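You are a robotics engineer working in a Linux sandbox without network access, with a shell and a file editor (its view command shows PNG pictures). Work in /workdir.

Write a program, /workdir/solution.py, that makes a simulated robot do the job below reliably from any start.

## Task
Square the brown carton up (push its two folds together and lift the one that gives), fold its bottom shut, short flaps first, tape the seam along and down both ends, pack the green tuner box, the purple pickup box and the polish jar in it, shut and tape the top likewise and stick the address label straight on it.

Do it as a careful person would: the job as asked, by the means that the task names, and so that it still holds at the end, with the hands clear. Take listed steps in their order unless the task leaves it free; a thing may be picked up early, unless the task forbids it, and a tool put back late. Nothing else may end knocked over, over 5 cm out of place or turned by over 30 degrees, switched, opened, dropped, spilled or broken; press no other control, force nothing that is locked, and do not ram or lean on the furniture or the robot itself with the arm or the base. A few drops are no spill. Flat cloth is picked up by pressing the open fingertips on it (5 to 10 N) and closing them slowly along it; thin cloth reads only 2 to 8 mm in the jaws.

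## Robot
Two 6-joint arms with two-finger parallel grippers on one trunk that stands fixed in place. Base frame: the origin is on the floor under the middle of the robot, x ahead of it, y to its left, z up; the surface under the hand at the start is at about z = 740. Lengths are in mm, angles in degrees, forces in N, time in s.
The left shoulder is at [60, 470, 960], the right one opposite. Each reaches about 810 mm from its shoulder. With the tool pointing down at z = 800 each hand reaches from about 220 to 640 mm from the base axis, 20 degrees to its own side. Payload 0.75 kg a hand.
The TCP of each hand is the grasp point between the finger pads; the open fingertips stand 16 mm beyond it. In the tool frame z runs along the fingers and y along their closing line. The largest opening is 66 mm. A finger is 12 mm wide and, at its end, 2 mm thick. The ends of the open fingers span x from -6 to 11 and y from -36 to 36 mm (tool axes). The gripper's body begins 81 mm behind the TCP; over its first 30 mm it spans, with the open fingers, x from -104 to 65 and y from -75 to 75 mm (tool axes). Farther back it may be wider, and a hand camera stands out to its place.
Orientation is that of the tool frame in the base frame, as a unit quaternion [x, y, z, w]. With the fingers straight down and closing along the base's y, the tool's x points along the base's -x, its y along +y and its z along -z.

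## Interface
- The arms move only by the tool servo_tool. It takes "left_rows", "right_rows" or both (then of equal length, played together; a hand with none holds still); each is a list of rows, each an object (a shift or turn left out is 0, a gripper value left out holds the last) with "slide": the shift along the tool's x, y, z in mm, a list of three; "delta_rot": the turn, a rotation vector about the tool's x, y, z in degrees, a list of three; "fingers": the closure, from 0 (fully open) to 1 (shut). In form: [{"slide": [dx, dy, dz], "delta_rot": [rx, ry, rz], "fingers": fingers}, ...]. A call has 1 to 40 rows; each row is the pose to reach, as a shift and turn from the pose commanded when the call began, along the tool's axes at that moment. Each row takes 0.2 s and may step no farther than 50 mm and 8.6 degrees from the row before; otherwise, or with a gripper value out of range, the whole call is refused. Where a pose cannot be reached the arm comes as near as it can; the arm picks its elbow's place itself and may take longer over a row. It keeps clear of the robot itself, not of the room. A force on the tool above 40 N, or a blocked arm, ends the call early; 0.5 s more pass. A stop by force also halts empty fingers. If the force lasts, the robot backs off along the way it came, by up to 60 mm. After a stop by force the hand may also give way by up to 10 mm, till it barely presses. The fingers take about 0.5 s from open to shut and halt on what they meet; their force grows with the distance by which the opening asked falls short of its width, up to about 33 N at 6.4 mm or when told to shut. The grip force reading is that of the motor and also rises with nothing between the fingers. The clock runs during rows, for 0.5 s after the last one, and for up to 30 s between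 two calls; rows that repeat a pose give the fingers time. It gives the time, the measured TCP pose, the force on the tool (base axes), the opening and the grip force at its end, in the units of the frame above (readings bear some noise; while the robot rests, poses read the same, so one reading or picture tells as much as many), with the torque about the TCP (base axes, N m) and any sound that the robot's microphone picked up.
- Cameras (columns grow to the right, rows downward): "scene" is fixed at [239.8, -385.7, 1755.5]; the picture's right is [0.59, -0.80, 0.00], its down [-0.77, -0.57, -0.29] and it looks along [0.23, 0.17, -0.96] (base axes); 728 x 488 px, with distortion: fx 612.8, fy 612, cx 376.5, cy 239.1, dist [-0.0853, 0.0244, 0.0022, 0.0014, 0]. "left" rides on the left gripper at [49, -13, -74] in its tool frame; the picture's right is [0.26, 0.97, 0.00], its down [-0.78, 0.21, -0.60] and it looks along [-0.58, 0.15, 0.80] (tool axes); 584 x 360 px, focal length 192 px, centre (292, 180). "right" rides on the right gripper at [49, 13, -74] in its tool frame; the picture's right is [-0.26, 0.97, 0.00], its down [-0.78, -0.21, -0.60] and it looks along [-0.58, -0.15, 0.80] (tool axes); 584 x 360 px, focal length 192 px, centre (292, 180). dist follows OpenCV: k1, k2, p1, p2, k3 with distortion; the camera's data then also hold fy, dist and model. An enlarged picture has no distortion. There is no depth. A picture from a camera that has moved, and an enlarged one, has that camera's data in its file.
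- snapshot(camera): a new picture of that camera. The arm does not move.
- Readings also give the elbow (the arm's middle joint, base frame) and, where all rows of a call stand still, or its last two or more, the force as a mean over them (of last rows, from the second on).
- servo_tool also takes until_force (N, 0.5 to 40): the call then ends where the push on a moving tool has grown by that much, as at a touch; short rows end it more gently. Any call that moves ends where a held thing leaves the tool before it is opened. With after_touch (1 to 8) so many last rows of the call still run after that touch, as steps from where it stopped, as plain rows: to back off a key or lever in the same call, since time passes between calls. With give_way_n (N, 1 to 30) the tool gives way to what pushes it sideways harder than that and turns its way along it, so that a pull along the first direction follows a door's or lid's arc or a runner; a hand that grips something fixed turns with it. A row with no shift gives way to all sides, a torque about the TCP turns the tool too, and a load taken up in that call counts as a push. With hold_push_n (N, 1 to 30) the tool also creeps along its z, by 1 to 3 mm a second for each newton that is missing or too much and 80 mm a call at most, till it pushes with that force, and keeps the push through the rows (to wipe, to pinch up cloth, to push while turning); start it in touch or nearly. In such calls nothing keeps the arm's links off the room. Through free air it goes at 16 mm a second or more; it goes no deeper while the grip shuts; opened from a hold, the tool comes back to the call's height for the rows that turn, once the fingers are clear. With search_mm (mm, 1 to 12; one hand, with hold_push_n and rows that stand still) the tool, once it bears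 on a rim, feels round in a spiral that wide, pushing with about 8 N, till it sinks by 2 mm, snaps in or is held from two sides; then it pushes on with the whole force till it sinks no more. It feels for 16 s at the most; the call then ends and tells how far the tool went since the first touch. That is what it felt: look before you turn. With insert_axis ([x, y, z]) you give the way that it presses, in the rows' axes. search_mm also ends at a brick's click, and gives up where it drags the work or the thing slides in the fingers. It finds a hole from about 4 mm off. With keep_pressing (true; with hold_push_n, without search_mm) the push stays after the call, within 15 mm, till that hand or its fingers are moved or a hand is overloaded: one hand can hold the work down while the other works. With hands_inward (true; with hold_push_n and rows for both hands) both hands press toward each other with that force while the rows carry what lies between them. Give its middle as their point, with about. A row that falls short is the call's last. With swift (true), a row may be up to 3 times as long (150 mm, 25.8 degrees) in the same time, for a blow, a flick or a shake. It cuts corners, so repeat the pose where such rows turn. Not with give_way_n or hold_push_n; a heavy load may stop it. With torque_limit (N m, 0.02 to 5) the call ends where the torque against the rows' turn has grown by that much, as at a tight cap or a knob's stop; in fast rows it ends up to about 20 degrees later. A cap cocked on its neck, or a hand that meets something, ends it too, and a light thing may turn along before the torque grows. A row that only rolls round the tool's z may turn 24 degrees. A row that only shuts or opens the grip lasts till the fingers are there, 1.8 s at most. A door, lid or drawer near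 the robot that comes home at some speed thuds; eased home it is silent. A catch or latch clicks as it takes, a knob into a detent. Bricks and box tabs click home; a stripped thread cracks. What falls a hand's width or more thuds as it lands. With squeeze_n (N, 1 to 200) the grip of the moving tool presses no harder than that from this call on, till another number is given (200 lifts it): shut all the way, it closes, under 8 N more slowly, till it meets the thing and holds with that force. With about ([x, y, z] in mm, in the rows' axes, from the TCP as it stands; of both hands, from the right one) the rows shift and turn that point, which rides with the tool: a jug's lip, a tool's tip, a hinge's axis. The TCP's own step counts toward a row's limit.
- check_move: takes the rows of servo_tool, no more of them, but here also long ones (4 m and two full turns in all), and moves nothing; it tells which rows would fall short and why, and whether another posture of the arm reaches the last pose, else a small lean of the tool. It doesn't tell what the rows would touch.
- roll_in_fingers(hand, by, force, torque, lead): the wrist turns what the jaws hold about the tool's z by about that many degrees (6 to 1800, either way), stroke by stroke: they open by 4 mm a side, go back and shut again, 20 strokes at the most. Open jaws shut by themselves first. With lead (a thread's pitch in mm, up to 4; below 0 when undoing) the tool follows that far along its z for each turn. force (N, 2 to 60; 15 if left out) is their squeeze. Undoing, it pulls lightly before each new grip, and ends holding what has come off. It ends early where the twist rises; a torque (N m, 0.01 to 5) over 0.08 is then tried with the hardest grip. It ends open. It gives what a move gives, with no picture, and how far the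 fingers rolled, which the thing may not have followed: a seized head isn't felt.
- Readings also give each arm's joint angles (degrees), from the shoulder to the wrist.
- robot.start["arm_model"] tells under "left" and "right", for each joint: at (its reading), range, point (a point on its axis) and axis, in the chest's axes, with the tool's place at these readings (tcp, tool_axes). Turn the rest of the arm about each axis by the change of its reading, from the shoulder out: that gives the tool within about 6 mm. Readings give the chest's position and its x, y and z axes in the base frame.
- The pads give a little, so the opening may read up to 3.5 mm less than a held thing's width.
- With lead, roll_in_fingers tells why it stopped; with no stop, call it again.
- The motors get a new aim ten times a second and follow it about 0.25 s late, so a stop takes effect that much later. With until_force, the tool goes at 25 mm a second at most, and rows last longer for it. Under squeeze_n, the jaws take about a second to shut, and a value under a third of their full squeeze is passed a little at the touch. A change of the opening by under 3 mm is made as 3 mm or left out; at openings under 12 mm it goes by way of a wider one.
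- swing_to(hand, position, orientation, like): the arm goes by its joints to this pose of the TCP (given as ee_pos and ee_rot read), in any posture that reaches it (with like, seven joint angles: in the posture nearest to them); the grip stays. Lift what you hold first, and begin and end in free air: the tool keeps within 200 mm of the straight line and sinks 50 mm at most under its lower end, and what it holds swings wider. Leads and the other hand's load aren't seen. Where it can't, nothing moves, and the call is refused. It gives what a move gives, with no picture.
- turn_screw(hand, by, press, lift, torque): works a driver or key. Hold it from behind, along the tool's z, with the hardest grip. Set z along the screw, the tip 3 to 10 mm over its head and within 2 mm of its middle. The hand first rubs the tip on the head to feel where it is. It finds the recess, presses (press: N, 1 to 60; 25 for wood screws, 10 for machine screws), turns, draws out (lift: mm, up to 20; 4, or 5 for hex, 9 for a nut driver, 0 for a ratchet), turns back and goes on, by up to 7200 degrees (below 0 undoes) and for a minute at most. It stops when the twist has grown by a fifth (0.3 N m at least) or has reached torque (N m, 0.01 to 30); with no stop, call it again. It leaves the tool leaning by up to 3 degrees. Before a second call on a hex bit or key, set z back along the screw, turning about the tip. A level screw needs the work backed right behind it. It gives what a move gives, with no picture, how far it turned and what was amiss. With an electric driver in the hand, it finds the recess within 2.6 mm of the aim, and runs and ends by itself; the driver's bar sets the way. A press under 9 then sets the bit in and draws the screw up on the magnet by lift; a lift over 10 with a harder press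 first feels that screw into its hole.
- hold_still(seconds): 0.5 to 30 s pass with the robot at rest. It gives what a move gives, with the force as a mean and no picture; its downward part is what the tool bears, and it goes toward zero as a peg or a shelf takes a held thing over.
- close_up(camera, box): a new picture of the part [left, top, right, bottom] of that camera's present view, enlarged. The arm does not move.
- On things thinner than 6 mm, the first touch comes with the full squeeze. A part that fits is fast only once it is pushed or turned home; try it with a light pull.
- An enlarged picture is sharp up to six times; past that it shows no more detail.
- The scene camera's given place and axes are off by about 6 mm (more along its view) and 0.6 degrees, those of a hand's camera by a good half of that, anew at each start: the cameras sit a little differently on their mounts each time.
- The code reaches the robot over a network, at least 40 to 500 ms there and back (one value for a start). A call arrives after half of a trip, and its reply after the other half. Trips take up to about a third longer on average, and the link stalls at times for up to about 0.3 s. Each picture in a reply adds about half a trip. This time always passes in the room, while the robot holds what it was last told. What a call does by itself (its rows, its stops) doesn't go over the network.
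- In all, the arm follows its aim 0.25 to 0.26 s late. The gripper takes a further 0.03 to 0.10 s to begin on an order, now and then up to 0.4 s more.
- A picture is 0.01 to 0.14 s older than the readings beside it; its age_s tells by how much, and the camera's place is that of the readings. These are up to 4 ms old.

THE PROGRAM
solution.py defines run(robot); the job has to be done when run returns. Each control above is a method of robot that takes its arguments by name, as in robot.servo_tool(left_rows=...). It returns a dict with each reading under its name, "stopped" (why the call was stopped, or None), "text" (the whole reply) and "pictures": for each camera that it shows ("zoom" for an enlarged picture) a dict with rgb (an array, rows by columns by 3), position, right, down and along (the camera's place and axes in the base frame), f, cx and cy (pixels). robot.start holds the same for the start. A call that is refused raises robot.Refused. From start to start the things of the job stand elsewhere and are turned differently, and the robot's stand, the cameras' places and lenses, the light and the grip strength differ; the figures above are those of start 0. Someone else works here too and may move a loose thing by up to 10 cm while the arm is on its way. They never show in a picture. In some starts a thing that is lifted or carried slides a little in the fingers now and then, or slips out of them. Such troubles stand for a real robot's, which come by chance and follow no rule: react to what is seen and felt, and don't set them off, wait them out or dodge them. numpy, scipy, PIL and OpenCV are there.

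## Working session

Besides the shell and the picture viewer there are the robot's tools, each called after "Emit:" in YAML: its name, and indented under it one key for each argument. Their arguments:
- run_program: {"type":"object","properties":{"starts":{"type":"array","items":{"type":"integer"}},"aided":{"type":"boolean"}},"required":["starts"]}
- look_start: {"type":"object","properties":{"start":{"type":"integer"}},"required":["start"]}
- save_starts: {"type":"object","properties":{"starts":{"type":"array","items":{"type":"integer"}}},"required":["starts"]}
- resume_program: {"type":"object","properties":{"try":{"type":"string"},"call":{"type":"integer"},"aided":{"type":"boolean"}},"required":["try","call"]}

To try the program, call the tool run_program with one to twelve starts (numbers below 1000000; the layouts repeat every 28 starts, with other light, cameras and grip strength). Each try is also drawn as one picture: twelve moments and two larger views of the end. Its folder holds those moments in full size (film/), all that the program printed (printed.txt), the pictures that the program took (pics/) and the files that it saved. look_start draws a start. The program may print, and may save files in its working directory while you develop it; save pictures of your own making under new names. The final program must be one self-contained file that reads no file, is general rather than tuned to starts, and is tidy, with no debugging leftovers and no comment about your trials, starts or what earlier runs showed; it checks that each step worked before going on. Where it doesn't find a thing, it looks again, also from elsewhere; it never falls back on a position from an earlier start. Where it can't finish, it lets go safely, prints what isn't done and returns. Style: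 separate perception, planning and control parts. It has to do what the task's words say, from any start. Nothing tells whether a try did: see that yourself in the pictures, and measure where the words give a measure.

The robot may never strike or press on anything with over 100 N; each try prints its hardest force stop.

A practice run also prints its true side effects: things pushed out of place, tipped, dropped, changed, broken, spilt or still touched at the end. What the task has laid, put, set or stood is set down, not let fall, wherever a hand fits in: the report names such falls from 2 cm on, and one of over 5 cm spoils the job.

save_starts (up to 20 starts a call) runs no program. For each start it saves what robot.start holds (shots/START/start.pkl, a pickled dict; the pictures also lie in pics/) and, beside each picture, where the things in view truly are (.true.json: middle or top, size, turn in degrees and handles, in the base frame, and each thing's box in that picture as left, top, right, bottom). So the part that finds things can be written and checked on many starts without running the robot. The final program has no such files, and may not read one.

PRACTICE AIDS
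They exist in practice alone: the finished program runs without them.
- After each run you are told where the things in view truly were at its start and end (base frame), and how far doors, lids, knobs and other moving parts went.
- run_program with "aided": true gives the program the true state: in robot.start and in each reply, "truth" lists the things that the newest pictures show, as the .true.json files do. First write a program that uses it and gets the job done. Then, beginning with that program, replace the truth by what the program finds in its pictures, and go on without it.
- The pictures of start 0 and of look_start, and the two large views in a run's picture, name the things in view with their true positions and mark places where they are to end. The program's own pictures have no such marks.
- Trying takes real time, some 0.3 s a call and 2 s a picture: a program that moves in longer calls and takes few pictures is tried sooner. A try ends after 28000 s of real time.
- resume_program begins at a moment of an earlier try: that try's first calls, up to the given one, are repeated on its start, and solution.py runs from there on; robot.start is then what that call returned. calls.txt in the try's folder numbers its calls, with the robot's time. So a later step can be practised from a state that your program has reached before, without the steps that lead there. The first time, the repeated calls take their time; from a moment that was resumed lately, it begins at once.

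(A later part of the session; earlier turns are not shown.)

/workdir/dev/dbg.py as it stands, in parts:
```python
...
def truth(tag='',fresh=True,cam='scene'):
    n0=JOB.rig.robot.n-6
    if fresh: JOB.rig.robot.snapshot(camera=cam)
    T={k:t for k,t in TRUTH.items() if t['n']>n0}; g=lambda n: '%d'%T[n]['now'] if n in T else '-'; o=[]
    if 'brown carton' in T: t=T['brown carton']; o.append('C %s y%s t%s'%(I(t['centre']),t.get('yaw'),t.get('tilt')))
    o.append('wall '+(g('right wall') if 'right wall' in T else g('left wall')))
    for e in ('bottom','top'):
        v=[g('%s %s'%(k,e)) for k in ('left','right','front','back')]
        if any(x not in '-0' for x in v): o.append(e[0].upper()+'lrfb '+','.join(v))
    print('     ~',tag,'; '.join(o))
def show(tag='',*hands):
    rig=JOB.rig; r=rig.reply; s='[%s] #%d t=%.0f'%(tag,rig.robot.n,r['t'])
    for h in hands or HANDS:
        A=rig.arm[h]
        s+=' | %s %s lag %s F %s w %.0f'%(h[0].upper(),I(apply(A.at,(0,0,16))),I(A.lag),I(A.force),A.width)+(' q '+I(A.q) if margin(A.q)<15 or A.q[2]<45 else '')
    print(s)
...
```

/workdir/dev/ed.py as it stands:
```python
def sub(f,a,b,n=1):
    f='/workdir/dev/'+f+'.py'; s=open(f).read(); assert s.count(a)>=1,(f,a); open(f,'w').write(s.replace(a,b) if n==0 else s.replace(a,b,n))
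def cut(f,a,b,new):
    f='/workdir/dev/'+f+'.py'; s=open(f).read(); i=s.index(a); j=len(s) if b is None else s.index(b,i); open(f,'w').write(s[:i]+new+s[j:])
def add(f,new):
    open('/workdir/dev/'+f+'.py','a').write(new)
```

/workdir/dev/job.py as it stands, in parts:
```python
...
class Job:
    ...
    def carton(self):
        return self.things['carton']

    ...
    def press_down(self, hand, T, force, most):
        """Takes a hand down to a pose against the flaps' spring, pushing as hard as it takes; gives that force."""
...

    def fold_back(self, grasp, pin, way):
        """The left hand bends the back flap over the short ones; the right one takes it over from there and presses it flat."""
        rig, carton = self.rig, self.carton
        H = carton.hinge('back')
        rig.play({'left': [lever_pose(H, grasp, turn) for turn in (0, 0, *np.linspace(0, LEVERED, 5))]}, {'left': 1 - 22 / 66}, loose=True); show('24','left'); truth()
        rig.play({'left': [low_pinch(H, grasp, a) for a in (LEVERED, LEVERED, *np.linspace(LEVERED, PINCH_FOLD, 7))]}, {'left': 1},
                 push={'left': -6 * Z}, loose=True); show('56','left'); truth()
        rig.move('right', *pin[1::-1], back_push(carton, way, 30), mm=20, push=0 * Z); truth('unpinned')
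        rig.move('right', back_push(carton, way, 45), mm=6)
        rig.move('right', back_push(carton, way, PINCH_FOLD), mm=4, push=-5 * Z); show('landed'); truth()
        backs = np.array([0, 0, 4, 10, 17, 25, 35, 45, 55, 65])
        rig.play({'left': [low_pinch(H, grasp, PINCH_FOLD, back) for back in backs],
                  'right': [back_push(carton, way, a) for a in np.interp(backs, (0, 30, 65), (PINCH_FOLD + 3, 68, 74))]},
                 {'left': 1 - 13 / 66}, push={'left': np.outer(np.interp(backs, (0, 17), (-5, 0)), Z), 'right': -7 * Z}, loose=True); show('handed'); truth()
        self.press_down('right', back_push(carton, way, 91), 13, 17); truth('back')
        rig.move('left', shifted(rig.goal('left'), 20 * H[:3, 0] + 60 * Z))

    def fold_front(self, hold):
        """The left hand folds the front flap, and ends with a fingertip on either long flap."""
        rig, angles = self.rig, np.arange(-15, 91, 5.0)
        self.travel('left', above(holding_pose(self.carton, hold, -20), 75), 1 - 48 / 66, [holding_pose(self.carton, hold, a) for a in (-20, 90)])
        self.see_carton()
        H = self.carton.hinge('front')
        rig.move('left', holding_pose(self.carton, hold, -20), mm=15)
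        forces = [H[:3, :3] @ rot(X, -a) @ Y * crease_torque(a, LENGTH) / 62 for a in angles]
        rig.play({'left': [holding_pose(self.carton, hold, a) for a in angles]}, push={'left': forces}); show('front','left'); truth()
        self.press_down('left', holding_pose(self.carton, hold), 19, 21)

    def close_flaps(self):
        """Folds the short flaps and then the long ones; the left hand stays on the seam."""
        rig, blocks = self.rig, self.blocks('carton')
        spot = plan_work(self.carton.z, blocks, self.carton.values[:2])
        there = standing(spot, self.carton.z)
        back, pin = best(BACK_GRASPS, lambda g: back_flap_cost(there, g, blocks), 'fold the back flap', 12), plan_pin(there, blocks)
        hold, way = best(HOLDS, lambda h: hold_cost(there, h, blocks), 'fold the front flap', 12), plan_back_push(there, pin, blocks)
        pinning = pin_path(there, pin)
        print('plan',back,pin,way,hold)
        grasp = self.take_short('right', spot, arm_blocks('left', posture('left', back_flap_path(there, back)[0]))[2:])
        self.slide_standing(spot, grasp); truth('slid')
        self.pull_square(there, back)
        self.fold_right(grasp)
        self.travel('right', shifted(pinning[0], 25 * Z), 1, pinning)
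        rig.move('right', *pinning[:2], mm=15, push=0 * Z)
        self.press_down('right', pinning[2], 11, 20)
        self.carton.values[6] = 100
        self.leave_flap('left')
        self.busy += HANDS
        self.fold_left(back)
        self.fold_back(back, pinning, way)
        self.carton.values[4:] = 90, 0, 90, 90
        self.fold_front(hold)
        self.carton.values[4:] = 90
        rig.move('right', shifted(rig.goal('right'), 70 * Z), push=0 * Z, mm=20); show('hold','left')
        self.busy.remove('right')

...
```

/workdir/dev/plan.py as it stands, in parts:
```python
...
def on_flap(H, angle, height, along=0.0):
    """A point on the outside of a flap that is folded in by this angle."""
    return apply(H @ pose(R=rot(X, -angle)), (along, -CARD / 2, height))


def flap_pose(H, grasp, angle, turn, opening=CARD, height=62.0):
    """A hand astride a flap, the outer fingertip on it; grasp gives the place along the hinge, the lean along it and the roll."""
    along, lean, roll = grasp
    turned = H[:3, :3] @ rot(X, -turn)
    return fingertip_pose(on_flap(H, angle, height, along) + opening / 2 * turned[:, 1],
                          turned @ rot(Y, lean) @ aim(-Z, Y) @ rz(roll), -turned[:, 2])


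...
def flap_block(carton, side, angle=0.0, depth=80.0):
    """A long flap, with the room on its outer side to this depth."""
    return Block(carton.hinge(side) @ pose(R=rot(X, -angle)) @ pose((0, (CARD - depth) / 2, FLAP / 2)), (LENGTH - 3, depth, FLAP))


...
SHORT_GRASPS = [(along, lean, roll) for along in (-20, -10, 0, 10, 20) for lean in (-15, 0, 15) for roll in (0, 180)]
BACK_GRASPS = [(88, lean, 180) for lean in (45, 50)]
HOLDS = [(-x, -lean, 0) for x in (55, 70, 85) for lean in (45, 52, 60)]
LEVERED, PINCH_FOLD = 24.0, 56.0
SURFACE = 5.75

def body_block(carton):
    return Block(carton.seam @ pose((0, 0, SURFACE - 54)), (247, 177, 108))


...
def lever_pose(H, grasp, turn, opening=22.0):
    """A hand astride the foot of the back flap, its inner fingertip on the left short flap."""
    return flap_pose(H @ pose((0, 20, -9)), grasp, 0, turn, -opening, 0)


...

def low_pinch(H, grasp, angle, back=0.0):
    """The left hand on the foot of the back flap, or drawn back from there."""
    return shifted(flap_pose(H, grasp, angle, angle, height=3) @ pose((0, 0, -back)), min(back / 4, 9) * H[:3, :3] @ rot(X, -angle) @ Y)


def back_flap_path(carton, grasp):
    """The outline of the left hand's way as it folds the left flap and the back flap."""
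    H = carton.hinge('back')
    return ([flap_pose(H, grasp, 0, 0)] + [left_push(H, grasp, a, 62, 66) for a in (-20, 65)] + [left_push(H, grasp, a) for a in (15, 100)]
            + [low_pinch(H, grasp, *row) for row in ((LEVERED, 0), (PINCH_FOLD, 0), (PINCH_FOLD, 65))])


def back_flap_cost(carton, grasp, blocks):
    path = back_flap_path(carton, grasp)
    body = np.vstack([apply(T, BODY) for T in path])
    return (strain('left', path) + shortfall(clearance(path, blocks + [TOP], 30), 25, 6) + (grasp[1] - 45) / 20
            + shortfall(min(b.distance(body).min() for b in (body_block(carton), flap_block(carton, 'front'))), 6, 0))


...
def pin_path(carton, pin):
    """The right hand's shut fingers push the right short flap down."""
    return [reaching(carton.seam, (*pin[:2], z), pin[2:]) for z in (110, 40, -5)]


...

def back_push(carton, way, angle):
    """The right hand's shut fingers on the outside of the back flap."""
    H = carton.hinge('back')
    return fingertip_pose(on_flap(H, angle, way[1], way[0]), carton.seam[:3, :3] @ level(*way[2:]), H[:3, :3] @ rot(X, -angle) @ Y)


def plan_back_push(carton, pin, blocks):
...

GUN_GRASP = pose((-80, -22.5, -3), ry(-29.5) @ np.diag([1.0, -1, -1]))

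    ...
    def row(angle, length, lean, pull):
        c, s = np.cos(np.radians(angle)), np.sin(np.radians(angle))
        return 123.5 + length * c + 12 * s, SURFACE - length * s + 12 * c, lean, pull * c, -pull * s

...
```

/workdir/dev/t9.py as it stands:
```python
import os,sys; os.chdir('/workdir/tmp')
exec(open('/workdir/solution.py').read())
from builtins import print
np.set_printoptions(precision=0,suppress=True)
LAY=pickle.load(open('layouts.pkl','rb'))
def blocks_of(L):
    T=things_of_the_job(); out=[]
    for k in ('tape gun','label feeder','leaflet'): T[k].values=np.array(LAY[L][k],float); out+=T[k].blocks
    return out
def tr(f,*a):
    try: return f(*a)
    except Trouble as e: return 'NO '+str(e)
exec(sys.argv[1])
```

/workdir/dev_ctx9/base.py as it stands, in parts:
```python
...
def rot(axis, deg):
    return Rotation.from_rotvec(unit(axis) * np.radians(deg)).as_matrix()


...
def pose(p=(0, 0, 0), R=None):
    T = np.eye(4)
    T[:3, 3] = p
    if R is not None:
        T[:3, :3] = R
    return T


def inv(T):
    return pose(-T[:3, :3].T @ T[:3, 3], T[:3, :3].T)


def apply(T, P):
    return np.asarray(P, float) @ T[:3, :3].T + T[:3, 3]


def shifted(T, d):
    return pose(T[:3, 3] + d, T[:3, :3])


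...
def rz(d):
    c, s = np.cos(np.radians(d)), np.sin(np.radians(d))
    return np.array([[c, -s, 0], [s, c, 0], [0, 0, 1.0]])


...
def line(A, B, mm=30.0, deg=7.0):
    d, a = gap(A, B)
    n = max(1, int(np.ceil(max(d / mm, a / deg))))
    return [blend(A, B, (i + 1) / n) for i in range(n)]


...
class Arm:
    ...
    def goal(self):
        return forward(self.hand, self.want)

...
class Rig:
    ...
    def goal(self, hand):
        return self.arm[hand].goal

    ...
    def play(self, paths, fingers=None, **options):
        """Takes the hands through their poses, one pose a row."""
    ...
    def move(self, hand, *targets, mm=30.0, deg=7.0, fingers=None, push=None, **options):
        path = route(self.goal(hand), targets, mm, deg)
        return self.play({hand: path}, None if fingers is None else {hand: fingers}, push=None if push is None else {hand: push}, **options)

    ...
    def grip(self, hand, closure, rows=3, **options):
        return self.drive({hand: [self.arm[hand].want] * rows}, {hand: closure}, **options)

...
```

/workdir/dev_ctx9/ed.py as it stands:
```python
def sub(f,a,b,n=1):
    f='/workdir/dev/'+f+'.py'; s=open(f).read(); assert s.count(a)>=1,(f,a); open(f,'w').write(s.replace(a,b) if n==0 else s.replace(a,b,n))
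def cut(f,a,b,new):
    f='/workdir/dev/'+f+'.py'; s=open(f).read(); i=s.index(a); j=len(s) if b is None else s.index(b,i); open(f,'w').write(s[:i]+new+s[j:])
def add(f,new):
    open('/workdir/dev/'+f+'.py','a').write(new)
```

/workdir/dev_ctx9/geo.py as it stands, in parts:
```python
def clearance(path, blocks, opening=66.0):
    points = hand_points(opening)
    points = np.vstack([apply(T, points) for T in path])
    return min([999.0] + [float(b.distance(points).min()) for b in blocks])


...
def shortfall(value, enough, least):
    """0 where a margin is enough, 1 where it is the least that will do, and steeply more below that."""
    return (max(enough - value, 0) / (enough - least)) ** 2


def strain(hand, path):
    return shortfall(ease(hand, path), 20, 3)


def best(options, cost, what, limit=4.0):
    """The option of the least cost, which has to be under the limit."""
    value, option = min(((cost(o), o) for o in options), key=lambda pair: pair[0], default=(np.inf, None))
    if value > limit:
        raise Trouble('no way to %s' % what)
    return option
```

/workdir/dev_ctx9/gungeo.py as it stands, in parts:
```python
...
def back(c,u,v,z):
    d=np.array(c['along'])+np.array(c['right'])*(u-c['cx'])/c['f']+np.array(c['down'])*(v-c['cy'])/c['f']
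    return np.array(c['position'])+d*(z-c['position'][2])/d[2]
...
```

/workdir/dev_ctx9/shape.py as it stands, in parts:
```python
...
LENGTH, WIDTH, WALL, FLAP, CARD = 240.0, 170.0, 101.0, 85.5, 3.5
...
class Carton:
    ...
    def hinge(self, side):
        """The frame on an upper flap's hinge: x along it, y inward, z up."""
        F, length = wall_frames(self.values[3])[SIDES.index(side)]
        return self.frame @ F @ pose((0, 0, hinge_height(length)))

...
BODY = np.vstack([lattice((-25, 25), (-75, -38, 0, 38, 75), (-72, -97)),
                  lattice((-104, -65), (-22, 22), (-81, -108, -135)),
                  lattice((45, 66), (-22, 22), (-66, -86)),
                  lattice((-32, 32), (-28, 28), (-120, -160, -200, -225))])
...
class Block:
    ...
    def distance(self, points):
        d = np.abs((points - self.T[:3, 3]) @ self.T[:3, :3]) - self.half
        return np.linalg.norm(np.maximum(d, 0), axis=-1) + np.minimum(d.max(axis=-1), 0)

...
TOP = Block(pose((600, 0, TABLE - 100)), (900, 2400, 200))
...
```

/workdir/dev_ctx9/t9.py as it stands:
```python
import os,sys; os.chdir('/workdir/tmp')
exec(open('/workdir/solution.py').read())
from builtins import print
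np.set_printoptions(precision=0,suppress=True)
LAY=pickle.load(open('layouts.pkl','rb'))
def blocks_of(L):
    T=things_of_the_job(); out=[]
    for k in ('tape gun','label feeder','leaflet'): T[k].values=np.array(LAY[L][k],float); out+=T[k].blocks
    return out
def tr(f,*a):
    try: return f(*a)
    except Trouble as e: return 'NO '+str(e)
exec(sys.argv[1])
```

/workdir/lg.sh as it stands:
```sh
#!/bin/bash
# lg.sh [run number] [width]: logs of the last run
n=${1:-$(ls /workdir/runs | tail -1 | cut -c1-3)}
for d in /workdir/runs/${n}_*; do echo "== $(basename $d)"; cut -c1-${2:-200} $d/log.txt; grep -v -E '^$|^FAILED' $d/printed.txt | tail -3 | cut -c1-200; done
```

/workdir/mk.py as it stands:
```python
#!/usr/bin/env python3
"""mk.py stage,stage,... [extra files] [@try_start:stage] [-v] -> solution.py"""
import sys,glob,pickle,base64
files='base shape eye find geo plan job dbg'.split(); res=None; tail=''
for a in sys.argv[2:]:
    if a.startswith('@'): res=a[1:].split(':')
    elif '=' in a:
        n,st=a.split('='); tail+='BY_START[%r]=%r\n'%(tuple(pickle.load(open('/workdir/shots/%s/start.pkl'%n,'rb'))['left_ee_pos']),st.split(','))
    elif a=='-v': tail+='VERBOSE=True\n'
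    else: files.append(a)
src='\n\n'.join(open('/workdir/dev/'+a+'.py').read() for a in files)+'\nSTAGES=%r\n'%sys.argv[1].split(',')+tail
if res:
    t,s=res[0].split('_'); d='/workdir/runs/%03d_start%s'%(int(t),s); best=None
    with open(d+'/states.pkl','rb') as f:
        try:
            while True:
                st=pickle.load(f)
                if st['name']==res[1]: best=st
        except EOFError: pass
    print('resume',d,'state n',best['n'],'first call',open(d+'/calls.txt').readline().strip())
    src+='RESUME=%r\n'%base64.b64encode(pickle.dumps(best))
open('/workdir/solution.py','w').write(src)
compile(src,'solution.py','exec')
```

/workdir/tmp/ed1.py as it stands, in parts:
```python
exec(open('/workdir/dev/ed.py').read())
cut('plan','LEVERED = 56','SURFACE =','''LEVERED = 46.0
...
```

```bash
cd /workdir; ./lg.sh | tail -n +11
```

```text
[press 11] #169 t=304 | R 475,-243,921 lag 1,3,-2 F 11,0,19 w 0
   see #175 0.85 436,-154,44,87,1,1,100,0 err 4,-8,-1,-1
[pushed] #178 t=317 | L 440,-60,958 lag 3,0,2 F -11,11,3 w 66
     ~  C 368,-206,877 y-45.0 t90; wall 87; Blrfb 64,102,0,0; Tlrfb -1,0,4,1
[pushed] #182 t=323 | L 440,-36,916 lag 1,-5,11 F 0,-2,9 w 40
     ~  C 368,-205,876 y-45.0 t90; wall 88; Blrfb 121,101,0,0; Tlrfb -1,0,4,1
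[press 5] #187 t=326 | L 441,-37,918 lag 1,-4,9 F 1,-2,5 w 40
     ~ low C 368,-205,876 y-45.0 t90; wall 88; Blrfb 118,101,0,0; Tlrfb -1,0,-,1
[24] #189 t=329 | L 440,-40,928 lag -4,-6,2 F -3,12,5 w 23
     ~  C 367,-206,876 y-45.0 t90; wall 87; Blrfb 110,101,0,11; Tlrfb -1,0,-,1
[56] #191 t=331 | L 433,-45,937 lag 5,-1,-3 F -5,10,13 w 3
     ~  C 366,-208,876 y-43.0 t90; wall 87; Blrfb 107,101,0,48; Tlrfb -1,0,-,1
     ~ unpinned C 364,-210,878 y-44.0 t90; wall 87; Blrfb 107,101,0,49; Tlrfb -1,0,-,1
[landed] #196 t=337 | L 431,-49,937 lag 7,4,-3 F -4,5,10 w 2 | R 534,-200,972 lag 0,-2,-7 F 24,8,9 w 0
     ~  C 360,-213,879 y-45.0 t90; wall 88; Blrfb 107,88,0,53; Tlrfb -1,0,-,0
[handed] #198 t=340 | L 377,-34,952 lag -2,-3,-2 F 5,-13,-4 w 13 | R 526,-213,951 lag 2,4,-5 F 8,2,4 w 0
     ~  C 338,-210,875 y-38.0 t86; wall 92; Blrfb 88,83,0,36; Tlrfb -1,0,-,-1
[press 7] #203 t=344 | R 522,-216,914 lag 3,5,14 F 0,0,1 w 0
     ~ back C 339,-210,875 y-38.0 t86; wall 92; Blrfb 88,83,0,35; Tlrfb -1,0,-,-1
   see #215 0.00 0.21 0.00 0.21 0.00 0.21 436,-154,44,87,90,0,90,90 err 118,-52,12,-4
FAILED close_flaps #215 Trouble('the carton is not to be seen') see_carton:1712 < see:2293 < fold_front:1952 < close_flaps:1981 < run:2263
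     ~ end C 243,-150,805 y-58.0 t23; wall 90; Blrfb 83,-,1,15; Tlrfb -1,0,5,-1
[end] #216 t=349 | L 314,-151,1062 lag 1,-1,-1 F -6,16,-4 w 48 | R 522,-216,914 lag 3,5,14 F -4,-1,0 w 0
```

```bash
cd /workdir; cat > tmp/e.py <<'EOF'
exec(open('/workdir/dev/ed.py').read())
cut('plan','def low_pinch(','def back_flap_path(','''def low_pinch(H, grasp, angle, opening=CARD, back=0.0):
    """The left hand on the foot of the back flap; or with its outer finger lifted off that, and drawn back along the hinge."""
    T = flap_pose(H, (grasp[0] + back, *grasp[1:]), angle, angle, height=3 + back / 5)
    return shifted(T, 0.33 * (CARD - opening) * H[:3, :3] @ rot(X, -angle) @ Y)


''')
sub('plan',"((LEVERED, 0), (PINCH_FOLD, 0), (PINCH_FOLD, 65))","((LEVERED,), (PINCH_FOLD,), (PINCH_FOLD, 26, 55))")
cut('job',"        rig.play({'left': [low_pinch(H, grasp, a) for a in (LEVERED","        rig.move('left', shifted(rig.goal('left'), 20 * H",'''        rig.play({'left': [low_pinch(H, grasp, a) for a in (LEVERED, LEVERED, *np.linspace(LEVERED, PINCH_FOLD + 6, 8))]}, {'left': 1},
                 push={'left': -6 * Z}, loose=True); show('56','left'); truth()
        rig.move('right', *pin[1::-1], back_push(carton, way, 30), mm=20, push=0 * Z); truth('unpinned')
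        rig.move('right', back_push(carton, way, 45), mm=6)
        rig.move('right', back_push(carton, way, PINCH_FOLD + 2), mm=4, push=-9 * Z); show('landed'); truth()
        openings = (10, 18, 26, 26)
        rig.play({'left': [low_pinch(H, grasp, PINCH_FOLD, opening) for opening in openings],
                  'right': [back_push(carton, way, a) for a in np.linspace(PINCH_FOLD + 3, 66, 4)]},
                 {'left': [1 - opening / 66 for opening in openings]}, push={'left': 0 * Z, 'right': -10 * Z}, loose=True); show('opened'); truth()
        rig.play({'left': [low_pinch(H, grasp, PINCH_FOLD, 26, back) for back in np.linspace(5, 55, 9)],
                  'right': [back_push(carton, way, a) for a in np.linspace(66, 72, 9)]}, loose=True); show('handed'); truth()
        self.press_down('right', back_push(carton, way, 91), 13, 17); truth('back')
''')
sub('dbg',"n0=JOB.rig.robot.n-6","n0=JOB.rig.robot.n-(1 if fresh else 6)")
EOF
python3 tmp/e.py; ./mk.py close_flaps,tape,wipe_tail,turn_over,move_to_work,pack,close_flaps,tape,wipe_tail,label @56_32:stand_up
```

```text
resume /workdir/runs/056_start32 state n 146 first call 1 2.2 s servo_tool
```

Emit:
resume_program:
  try: "056_start32"
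  call: 146
  aided: true

```text
start 32: the program ran to its end; ended at 412 s after 95 calls; force stops 3, the hardest at 40 N; side effects: parts carton front bottom is still touched; pc gun is still touched; pc pickup is still touched; pc tuners is still touched; pc polish is still touched; picture: runs/062_start32/film.png
truly, at the start (base frame, mm): brown carton middle [445.0, -115.0, 742.0], turned -90.0 degrees; green tuner box middle [444.0, 108.0, 757.0], turned 102.0 degrees; brown carton inside top [400.0, -115.0, 828.0], turned -90.0 degrees; purple pickup box middle [332.0, 126.0, 759.0], turned 155.0 degrees; polish jar middle [353.0, 249.0, 761.0], turned -56.0 degrees; address label middle [516.0, 125.0, 815.0], turned -90.0 degrees; brown carton front bottom flap middle [351.0, -115.0, 742.0], turned to 0.0 degrees (shut 90.0, open 0.0); brown carton left bottom flap middle [355.0, -80.0, 749.0], turned to 0.0 degrees (shut 90.0, open 0.0); brown carton left wall middle [445.0, -80.0, 749.0], turned to 2.0 degrees (shut 90.0, open 0.0); brown carton back bottom flap middle [351.0, -285.0, 752.0], turned to 0.0 degrees (shut 90.0, open 0.0); brown carton back wall middle [445.0, -285.0, 752.0], turned to 178.0 degrees (shut 90.0, open 0.0); brown carton front top flap middle [539.0, -115.0, 742.0], turned to 0.0 degrees (shut 90.0, open 0.0); brown carton left top flap middle [535.0, -80.0, 749.0], turned to 0.0 degrees (shut 90.0, open 0.0); brown carton back top flap middle [539.0, -285.0, 752.0], turned to 0.0 degrees (shut 90.0, open 0.0); label feeder middle [576.0, 125.0, 777.0], turned -90.0 degrees; leaflet middle [784.0, -200.0, 873.0], turned -90.0 degrees
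truly, at the end (base frame, mm): brown carton middle [437.0, -64.0, 877.0], turned -105.0 degrees; green tuner box middle [-4.0, 83.0, 850.0], turned -1.0 degrees; purple pickup box middle [4.0, -83.0, 852.0], turned -179.0 degrees; polish jar middle [3.0, 1.0, 854.0], turned -56.0 degrees; red tape gun middle [431.0, 5.0, 1090.0], turned -52.0 degrees; brown carton front bottom flap middle [436.0, -62.0, 971.0], turned to -1.3 degrees (shut 90.0, open 0.0); brown carton left bottom flap middle [542.0, -8.0, 930.0], turned to 80.8 degrees (shut 90.0, open 0.0); brown carton left wall middle [552.0, 32.0, 876.0], turned to 90.5 degrees (shut 90.0, open 0.0); brown carton back bottom flap middle [596.0, -103.0, 971.0], turned to 11.9 degrees (shut 90.0, open 0.0); brown carton right bottom flap middle [500.0, -162.0, 936.0], turned to 75.8 degrees (shut 90.0, open 0.0); brown carton back wall middle [605.0, -107.0, 878.0], turned to 89.5 degrees (shut 90.0, open 0.0); brown carton front top flap middle [429.0, -63.0, 784.0], turned to -10.4 degrees (shut 90.0, open 0.0); brown carton right wall middle [490.0, -203.0, 879.0], turned to 90.5 degrees (shut 90.0, open 0.0); brown carton back top flap middle [601.0, -107.0, 784.0], turned to 5.8 degrees (shut 90.0, open 0.0); label feeder middle [626.0, 121.0, 777.0], turned -64.0 degrees; leaflet middle [784.0, -200.0, 873.0], turned -90.0 degrees
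truly, parts that move: brown carton front bottom flap turns from 90 (shut) to 0 (open) degrees: 0 at the start, -1.3 to 18.5 on the way, -1.3 at the end; brown carton left bottom flap turns from 90 (shut) to 0 (open) degrees: 0 at the start, -2.9 to 137.3 on the way, 80.8 at the end; brown carton left wall turns from 90 (shut) to 0 (open) degrees: 2 at the start, 2 to 92.2 on the way, 90.5 at the end; brown carton back bottom flap turns from 90 (shut) to 0 (open) degrees: 0 at the start, -1.3 to 57.8 on the way, 11.9 at the end; brown carton back wall turns from 90 (shut) to 0 (open) degrees: 178 at the start, 87.8 to 178 on the way, 89.5 at the end; brown carton front top flap turns from 90 (shut) to 0 (open) degrees: 0 at the start, -17.4 to 6.6 on the way, -10.4 at the end; brown carton left top flap turns from 90 (shut) to 0 (open) degrees: 0 at the start, -3.3 to 0 on the way, -0.2 at the end; brown carton back top flap turns from 90 (shut) to 0 (open) degrees: 0 at the start, -1.1 to 5.8 on the way, 5.8 at the end
FAILED tape Trouble('dev: force stops')
```

```bash
cd /workdir; ./lg.sh | tail -n +13
```

```text
[pushed] #178 t=316 | L 438,-59,958 lag 3,0,2 F -10,11,3 w 66
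     ~  C 366,-204,876 y-45.0 t90; wall 87; Blrfb 64,102,0,0; Tlrfb -1,0,5,-
[pushed] #182 t=323 | L 439,-35,916 lag 2,-5,11 F 3,-5,11 w 40
     ~  C 366,-203,876 y-45.0 t90; wall 87; Blrfb 121,101,0,0; Tlrfb -1,0,-,0
[press 5] #187 t=326 | L 440,-36,916 lag 1,-4,10 F -3,2,2 w 40
     ~ low C 366,-203,876 y-45.0 t90; wall 87; Blrfb 120,101,0,0; Tlrfb -1,0,-,0
[24] #189 t=328 | L 440,-39,928 lag -5,-6,2 F -2,12,5 w 23
     ~  C 366,-204,876 y-45.0 t90; wall 87; Blrfb 110,101,0,11; Tlrfb -1,0,-,0
[56] #191 t=331 | L 430,-44,939 lag 6,0,-6 F -5,12,22 w 3
     ~  C 364,-207,876 y-43.0 t89; wall 87; Blrfb 137,101,0,49; Tlrfb -1,0,-,0
     ~ unpinned C 365,-212,886 y-45.0 t90; wall 87; Blrfb 106,101,0,52; Tlrfb -1,0,-,0
[landed] #196 t=337 | L 426,-53,938 lag 11,8,-5 F -3,-2,13 w 3 | R 530,-200,973 lag 1,-3,-10 F 21,8,14 w 0
     ~  C 356,-219,885 y-47.0 t89; wall 89; Blrfb 107,88,0,57; Tlrfb -1,0,-,0
[opened] #198 t=338 | L 430,-48,946 lag 10,7,-6 F 6,-22,0 w 26 | R 527,-204,961 lag 1,-2,-6 F 20,9,13 w 0
     ~  C 352,-220,878 y-49.0 t89; wall 92; Blrfb 100,86,0,53; Tlrfb -1,0,-,-1
[handed] #200 t=341 | L 396,-6,948 lag -1,-1,-2 F 6,-12,-4 w 26 | R 525,-213,947 lag 2,5,2 F 10,2,3 w 0
     ~  C 353,-186,876 y-39.0 t90; wall 92; Blrfb 88,81,0,29; Tlrfb -1,0,-,0
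[press 7] #205 t=344 | R 520,-215,915 lag 4,5,14 F -5,-1,0 w 0
     ~ back C 353,-186,876 y-39.0 t90; wall 92; Blrfb 88,81,0,29; Tlrfb -1,0,-,0
   see #211 0.77 410,-93,49,91,90,0,90,91 err 4,-8,0,-1
[front] #213 t=357 | L 373,-63,956 lag 1,0,-18 F -1,-5,26 w 48
     ~  C 384,-107,876 y-49.0 t90; wall 91; Blrfb 88,79,2,24; Tlrfb -1,0,4,0
   !215 stopped in row 1 (left hand): the force on the tool passed its limit at 40 N (th
[press 19] #215 t=358 | L 372,-63,956 lag 0,0,0 F 2,0,2 w 48
[hold] #216 t=360 | L 372,-63,956 lag 0,0,0 F 1,1,0 w 48
     ~ close_flaps done #217 t=360 cpu 8: C 382,-108,876 y-49.0 t90; wall 91; Blrfb 87,79,3,22; Tlrfb -1,0,5,-
   see #221 0.72 452,-56,41,92,90,92,90,92 err 5,-8,0,0
plan 60 (30, -68, 5.75) [130, 40, 0]
[gun] #227 t=381 | R 427,-568,860 lag 2,-2,2 F 0,2,-13 w 22
   gun err 0,-13,-1
  gun #230 -121,-1,-27 phi -26 lag -9,2,0 F -3,-1,-13 w 22
  gun #231 -28,10,-5 phi -12 lag -11,-1,22 F -4,-18,1 w 22
[steady] #234 t=403 | L 452,-22,986 lag 31,26,-49 F -9,-7,34 w 9
   !235 stopped in row 20 (right hand): the arm was blocked; the commanded pose is now t
  gun #235 16,-1,-17 phi 0 lag 0,0,0 F -1,-9,3 w 25
     ~  C 438,-71,873 y-101.0 t89; wall 90; Blrfb 79,75,0,11; Tlrfb 0,0,-17,-
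   !237 stopped in row 9 (right hand): the force on the tool passed its limit at 40 N (t
  gun #237 47,-11,19 phi 21 lag 0,0,0 F 6,-17,4 w 26
   !240 stopped in row 5 (right hand): the force on the tool passed its limit at 40 N (t
FAILED tape #240 Trouble('dev: force stops') g:2201 < drive:290 < _d:2276 < play:267 < roll:2023
     ~ end C 437,-64,877 y-105.0 t90; wall 90; Blrfb 80,75,-1,11; Tlrfb -,0,-10,5
[end] #241 t=410 | L 450,-16,987 lag 32,20,-51 F 6,-3,2 w 3 | R 431,19,1123 lag 0,0,0 F 9,15,4 w 26
```

```bash
cd /workdir; cat > tmp/e.py <<'EOF'
exec(open('/workdir/dev/ed.py').read())
cut('plan','def low_pinch(','def back_flap_path(','''def low_pinch(H, grasp, angle, opening=CARD, back=0.0):
    """The left hand on the foot of the back flap; or with its outer finger lifted off that, and drawn back."""
    T = flap_pose(H, grasp, angle, angle, height=4) @ pose((0, 0, -back))
    return shifted(T, ((CARD - opening) / 3 + min(back / 3, 8)) * H[:3, :3] @ rot(X, -angle) @ Y)


''')
sub('plan',"(PINCH_FOLD, 26, 55))","(PINCH_FOLD, 26, 60))")
sub('plan',"BACK_GRASPS = [(88, lean, 180) for lean in (45, 50)]","BACK_GRASPS = [(90, lean, 180) for lean in (42, 45, 48)]")
sub('plan',"(grasp[1] - 45) / 20","(grasp[1] - 42) / 10")
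sub('plan',"LEVERED, PINCH_FOLD = 24.0, 56.0\n","""LEVERED, PINCH_FOLD = 24.0, 55.0

# From a pinch to pressing the back flap flat, in rows of the flap's angle, the hand's turn and the opening.
FLATTENING = [(56, 56, CARD), (62, 62, CARD), (63, 60, 8), (64, 54, 16), (66, 47, 24), (67, 40, 28), (69, 33, 32), (71, 26, 36), (73, 19, 41),
              (76, 12, 45), (79, 5, 48), (83, -2, 48), (87, -8, 48), (91, -14, 48)]
SHUTTING = [(91, -14, 39), (91, -14, 30), (91, -13, 21), (91, -9, 12), (91, -4, 5), (91, 0, 0)]
""")
cut('plan','def back_push(','GUN_GRASP = ','''def high_pinch(H, grasp, angle, turn, opening=CARD):
    """The right hand astride the back flap; the last of the grasp's values tells how far it swivels as it turns back."""
    P = pose(on_flap(H, angle, 58, grasp[0]))
    return P @ pose(R=rz(grasp[3] * np.clip(1 - turn / 50, 0, 1))) @ inv(P) @ flap_pose(H, grasp[:3], angle, turn, opening, 58)


def plan_high_pinch(carton, pin, blocks):
    H, front = carton.hinge('back'), [flap_block(carton, 'front', a, CARD) for a in (0, 30, 60, 80)]

    def cost(grasp):
        path = [high_pinch(H, grasp, 50, 50) @ pose((0, 0, -55))] + [high_pinch(H, grasp, *row) for row in FLATTENING[1::4] + SHUTTING[-1:]]
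        return (strain('right', pin_path(carton, pin)[:1] + path) + shortfall(clearance(path, blocks + [TOP], 48), 30, 10)
                + shortfall(min(b.distance(apply(T, BODY)).min() for T in path for b in (body_block(carton), front[0])), 16, 4)
                + shortfall(clearance(path[-1:], front, 0), 14, 4) - grasp[0] / 100)

    return best([(x, lean, pin[-1], swivel) for x in (-88, -97) for lean in (-45, -52, -60, -68) for swivel in (-25, -18, -10)],
                cost, 'press the back flap down', 8)


''')
cut('job',"    def fold_back(","    def fold_front(",'''    def fold_back(self, low, pin, high):
        """The left hand bends the back flap over the short ones; the right one takes it over from there and presses it flat."""
        rig, H = self.rig, self.carton.hinge('back')
        rig.play({'left': [lever_pose(H, low, turn) for turn in (0, 0, *np.linspace(0, LEVERED, 5))]}, {'left': 1 - 22 / 66}, loose=True); show('24','left'); truth()
        rig.play({'left': [low_pinch(H, low, a) for a in (LEVERED, LEVERED, *np.linspace(LEVERED, PINCH_FOLD, 7))]}, {'left': 1},
                 push={'left': -4 * Z}, loose=True); show('56','left'); truth()
        T = high_pinch(H, high, 50, 50)
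        rig.move('right', pin[1], shifted(pin[1], 30 * Z - 45 * H[:3, 0]), mm=20, push=0 * Z); truth('unpinned')
        rig.move('right', T @ pose((0, 0, -55)), fingers=0.35)
        rig.move('right', T, mm=12)
        rig.grip('right', 1); show('taken'); truth()
        rows = [(10, 0), (18, 0), (26, 0)] + [(26, back) for back in (5, 10, 17, 25, 35, 47, 60)]
        rig.play({'left': [low_pinch(H, low, PINCH_FOLD - 3, *row) for row in rows], 'right': [high_pinch(H, high, 54, 54)]},
                 {'left': [1 - row[0] / 66 for row in rows]}, push={'left': np.zeros((len(rows), 3)), 'right': -3 * Z}, loose=True); show('handed'); truth()
        for rows in (FLATTENING, SHUTTING):
            forces = [np.interp(row[0], (56, 66, 91), (3, 9, 13)) * -Z for row in rows]
            rig.play({'right': [high_pinch(H, high, *row) for row in rows]}, {'right': [1 - row[2] / 66 * (row[2] > CARD) for row in rows]},
                     push={'right': forces}, loose=True); show('flat','right'); truth()
            self.press_down('right', rig.goal('right'), 13, 17)
        rig.move('left', shifted(rig.goal('left'), 20 * H[:3, 0] + 60 * Z))

''')
sub('job',"plan_back_push(there, pin, blocks)","plan_high_pinch(there, pin, blocks)")
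sub('dbg',"n0=JOB.rig.robot.n-(1 if fresh else 6)","n0=JOB.rig.robot.n-(0 if fresh else 6)")
EOF
python3 tmp/e.py; ./mk.py close_flaps,tape,wipe_tail,turn_over,move_to_work,pack,close_flaps,tape,wipe_tail,label @56_32:stand_up; python3 dev/t9.py "
b=blocks_of(4)
for z,spot in ((Carton.BOTTOM_UP,(440,-160,44)),(Carton.BOTTOM_UP,(420,-160,37)),(Carton.TOP_UP,(440,-180,51))):
    c=standing(spot,z); H=c.hinge('back'); print(z,spot,'back',[float(round(back_flap_cost(c,g,b),1)) for g in BACK_GRASPS])
    pin=plan_pin(c,b); g=tr(plan_high_pinch,c,pin,b); P=pin_path(c,pin); print(pin,g)
    Q=[high_pinch(H,g,50,50)@pose((0,0,-55))]+[high_pinch(H,g,*r) for r in FLATTENING+SHUTTING]
    print(ease('right',P[:1]+Q),clearance(Q[-1:],[flap_block(c,'front',a,CARD) for a in (0,30,60,80)],0))
    if z>800 and spot[0]==440:
      for T,r,q in zip(Q,[(50,50,40)]+FLATTENING+SHUTTING,follow('right',Q,posture('right',P[0]))):
        fp=lambda s:apply(T,np.vstack([lattice((-1-0.25*d,5,11+0.24*d),[s*(r[2]/2+w) for w in (0,2+0.36*d)],(16-d,)) for d in range(0,66,4)]))
        print(r,q,'%.0f %.0f'%tuple(flap_block(c,'back',r[0],CARD).distance(fp(s)).min() for s in (-1,1)),'low %.0f %.0f'%tuple(apply(inv(c.seam),fp(s))[:,2].min() for s in (-1,1)),'body %.0f %.0f'%tuple(k.distance(apply(T,BODY)).min() for k in (body_block(c),flap_block(c,'front',0,CARD))))
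"
```

```text
resume /workdir/runs/056_start32 state n 146 first call 1 2.2 s servo_tool
876.5 (440, -160, 44) back [1.5, 0.5, 0.6]
(-83, 30, -10, 30, 180) (-88, -68, 180, -10)
8.374089746889375 14.167529167239632
(50, 50, 40) [  4.  61.  33.  73. 111.  28.] 25 25 low 26 70 body 92 77
(56, 56, 3.5) [  8.  54.  53.  73. 103.  12.] -0 -0 low 19 38 body 36 40
(62, 62, 3.5) [  8.  53.  56.  75. 102.   4.] -0 0 low 12 33 body 36 35
(63, 60, 8) [  8.  53.  56.  74. 102.   5.] 3 0 low 8 32 body 36 34
(64, 54, 16) [  8.  53.  56.  72. 102.  11.] 8 0 low 3 31 body 36 34
(66, 47, 24) [  8.  53.  56.  70. 102.  18.] 12 0 low -0 29 body 35 34
(67, 40, 28) [  8.  52.  56.  68. 102.  25.] 13 -0 low 1 28 body 34 35
(69, 33, 32) [  8.  51.  57.  66. 102.  31.] 13 -0 low 3 26 body 35 36
(71, 26, 36) [  8.  51.  57.  64. 103.  38.] 14 0 low 6 25 body 40 32
(73, 19, 41) [  9.  50.  57.  63. 103.  45.] 16 -0 low 9 23 body 44 29
(76, 12, 45) [  9.  50.  56.  62. 104.  53.] 18 -0 low 10 20 body 42 27
(79, 5, 48) [  9.  51.  55.  61. 105.  60.] 20 -0 low 12 17 body 41 24
(83, -2, 48) [  9.  52.  53.  61. 107.  68.] 20 0 low 14 13 body 42 24
(87, -8, 48) [  9.  55.  49.  61. 110.  75.] 20 -0 low 15 9 body 46 28
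(91, -14, 48) [ 10.  57.  44.  61. 113.  82.] 22 -1 low 16 4 body 50 33
(91, -14, 39) [ 10.  59.  41.  62. 113.  84.] 14 -1 low 14 4 body 50 36
(91, -14, 30) [ 10.  60.  38.  62. 113.  85.] 8 -1 low 12 4 body 50 40
(91, -13, 21) [ 10.  62.  36.  63. 113.  85.] 5 -0 low 9 4 body 49 42
(91, -9, 12) [ 10.  61.  37.  63. 112.  81.] 2 -0 low 7 4 body 46 42
(91, -4, 5) [ 10.  60.  40.  63. 109.  75.] 0 -0 low 5 5 body 43 40
(91, 0, 0) [ 10.  59.  42.  63. 108.  70.] 0 -0 low 5 5 body 42 39
876.5 (420, -160, 37) back [1.5, 0.6, 0.9]
(-83, 40, 0, 42, 180) (-88, -68, 180, -10)
5.608459546651595 14.167529167239561
793.5 (440, -180, 51) back [2.0, 0.8, 0.8]
(-83, 40, 0, 42, 180) (-97, -60, 180, -18)
0.6342308186212051 14.006023954610754
```

```bash
cd /workdir; cat > tmp/e.py <<'EOF'
exec(open('/workdir/dev/ed.py').read())
cut('plan','FLATTENING = ','SHUTTING = ','''FLATTENING = [(56, 56, CARD), (61, 60, CARD), (62, 56, 8), (63, 49, 13), (64, 42, 18), (66, 34, 24), (68, 26, 30), (71, 18, 37),
              (75, 10, 43), (79, 3, 46), (83, -3, 48), (87, -9, 48), (91, -14, 48)]
''')
sub('plan',"P = pose(on_flap(H, angle, 58, grasp[0]))","P = pose(on_flap(H, angle, 60, grasp[0]))")
sub('plan',"flap_pose(H, grasp[:3], angle, turn, opening, 58)","flap_pose(H, grasp[:3], angle, turn, opening, 60)")
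sub('plan',"FLATTENING[1::4] + SHUTTING[-1:]]","FLATTENING[1::3] + SHUTTING[2::3]]")
sub('plan',"strain('right', pin_path(carton, pin)[:1] + path) + shortfall(clearance(path, blocks + [TOP], 48)","strain('right', line(pin_path(carton, pin)[0], path[0], 80, 20) + path) + shortfall(clearance(path, blocks + [TOP], 48)")
EOF
python3 tmp/e.py; ./mk.py close_flaps,tape,wipe_tail,turn_over,move_to_work,pack,close_flaps,tape,wipe_tail,label @56_32:stand_up; python3 dev/t9.py "
b=blocks_of(4); print(LOW,HIGH)
for z,spot in ((Carton.BOTTOM_UP,(440,-160,44)),(Carton.BOTTOM_UP,(420,-160,37)),(Carton.TOP_UP,(440,-180,51))):
    c=standing(spot,z); H=c.hinge('back')
    pin=plan_pin(c,b); g=tr(plan_high_pinch,c,pin,b); P=pin_path(c,pin); print(pin,g)
    Q=[high_pinch(H,g,50,50)@pose((0,0,-55))]+[high_pinch(H,g,*r) for r in FLATTENING+SHUTTING]
    qs=follow('right',Q,posture('right',P[0])); print(ease('right',Q),clearance(Q[-1:],[flap_block(c,'front',a,CARD) for a in (0,30,60,80)],0),qs.min(0),qs.max(0))
"
```

```text
resume /workdir/runs/056_start32 state n 146 first call 1 2.2 s servo_tool
[-175. -104.    2. -175. -105. -175.] [175.  70. 178. 175. 126. 175.]
(-83, 30, -10, 30, 180) (-88, -68, 180, -10)
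9.092810442089608 13.384529863217022 [  4.  50.  34.  61. 102.   6.] [ 10.  61.  56.  74. 113.  84.]
(-83, 40, 0, 42, 180) (-88, -68, 180, -10)
23.1594117459788 13.384529863216978 [ 2. 39. 65. 60. 94. -3.] [  9.  47.  77.  75. 102.  75.]
(-83, 40, 0, 42, 180) (-97, -52, 180, -18)
4.5925776508623954 12.0261829411554 [ 3. 50. 35. 45. 88. -7.] [ 12.  65.  66.  69. 108.  78.]
```

Emit:
resume_program:
  try: "056_start32"
  call: 146
  aided: true

```text
start 32: the program ran to its end; ended at 570 s after 173 calls; force stops 1, the hardest at 44 N; side effects: pc pickup is still touched; pc tuners is still touched; pc polish is still touched; picture: runs/063_start32/film.png
truly, at the start (base frame, mm): brown carton middle [445.0, -115.0, 742.0], turned -90.0 degrees; green tuner box middle [444.0, 108.0, 757.0], turned 102.0 degrees; brown carton inside top [400.0, -115.0, 828.0], turned -90.0 degrees; purple pickup box middle [332.0, 126.0, 759.0], turned 155.0 degrees; polish jar middle [353.0, 249.0, 761.0], turned -56.0 degrees; address label middle [516.0, 125.0, 815.0], turned -90.0 degrees; brown carton front bottom flap middle [351.0, -115.0, 742.0], turned to 0.0 degrees (shut 90.0, open 0.0); brown carton left bottom flap middle [355.0, -80.0, 749.0], turned to 0.0 degrees (shut 90.0, open 0.0); brown carton left wall middle [445.0, -80.0, 749.0], turned to 2.0 degrees (shut 90.0, open 0.0); brown carton back bottom flap middle [351.0, -285.0, 752.0], turned to 0.0 degrees (shut 90.0, open 0.0); brown carton back wall middle [445.0, -285.0, 752.0], turned to 178.0 degrees (shut 90.0, open 0.0); brown carton front top flap middle [539.0, -115.0, 742.0], turned to 0.0 degrees (shut 90.0, open 0.0); brown carton left top flap middle [535.0,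 -80.0, 749.0], turned to 0.0 degrees (shut 90.0, open 0.0); brown carton back top flap middle [539.0, -285.0, 752.0], turned to 0.0 degrees (shut 90.0, open 0.0); label feeder middle [576.0, 125.0, 777.0], turned -90.0 degrees; leaflet middle [784.0, -200.0, 873.0], turned -90.0 degrees
truly, at the end (base frame, mm): brown carton middle [415.0, -119.0, 885.0], turned -71.0 degrees; green tuner box middle [-4.0, 83.0, 850.0], turned -1.0 degrees; brown carton inside top [373.0, -133.0, 798.0], turned -71.0 degrees; purple pickup box middle [4.0, -83.0, 852.0], turned -179.0 degrees; polish jar middle [3.0, 1.0, 854.0], turned -56.0 degrees; address label middle [517.0, 127.0, 816.0], turned -90.0 degrees; brown carton front top flap middle [360.0, -138.0, 959.0], turned to 4.3 degrees (shut 90.0, open 0.0); brown carton left top flap middle [260.0, -47.0, 906.0], turned to 1.2 degrees (shut 90.0, open 0.0); brown carton right top flap middle [337.0, -276.0, 906.0], turned to 1.1 degrees (shut 90.0, open 0.0); brown carton left wall middle [311.0, -29.0, 834.0], turned to 87.7 degrees (shut 90.0, open 0.0); brown carton back top flap middle [232.0, -187.0, 859.0], turned to 0.8 degrees (shut 90.0, open 0.0); brown carton right wall middle [388.0, -260.0, 834.0], turned to 87.7 degrees (shut 90.0, open 0.0); brown carton left bottom flap middle [353.0, -60.0, 795.0], turned to 86.0 degrees (shut 90.0, open 0.0); brown carton right bottom flap middle [400.0, -210.0, 795.0], turned to 88.9 degrees (shut 90.0, open 0.0); brown carton front bottom flap middle [481.0, -97.0, 828.0], turned to -31.1 degrees (shut 90.0, open 0.0); brown carton back wall middle [284.0, -170.0, 783.0], turned to 92.3 degrees (shut 90.0, open 0.0)
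truly, parts that move: brown carton front bottom flap turns from 90 (shut) to 0 (open) degrees: 0 at the start, -64.4 to 10.8 on the way, -31.1 at the end; brown carton left bottom flap turns from 90 (shut) to 0 (open) degrees: 0 at the start, 0 to 139.5 on the way, 86 at the end; brown carton left wall turns from 90 (shut) to 0 (open) degrees: 2 at the start, 2 to 90.4 on the way, 87.7 at the end; brown carton back bottom flap turns from 90 (shut) to 0 (open) degrees: 0 at the start, -2.2 to 90.3 on the way, 53.7 at the end; brown carton back wall turns from 90 (shut) to 0 (open) degrees: 178 at the start, 89.6 to 178 on the way, 92.3 at the end; brown carton front top flap turns from 90 (shut) to 0 (open) degrees: 0 at the start, 0 to 6.4 on the way, 4.3 at the end; brown carton left top flap turns from 90 (shut) to 0 (open) degrees: 0 at the start, -1.4 to 1.5 on the way, 1.2 at the end; brown carton back top flap turns from 90 (shut) to 0 (open) degrees: 0 at the start, -1.8 to 14.3 on the way, 0.8 at the end
FAILED turn_over Trouble('the carton is not to be seen')
```

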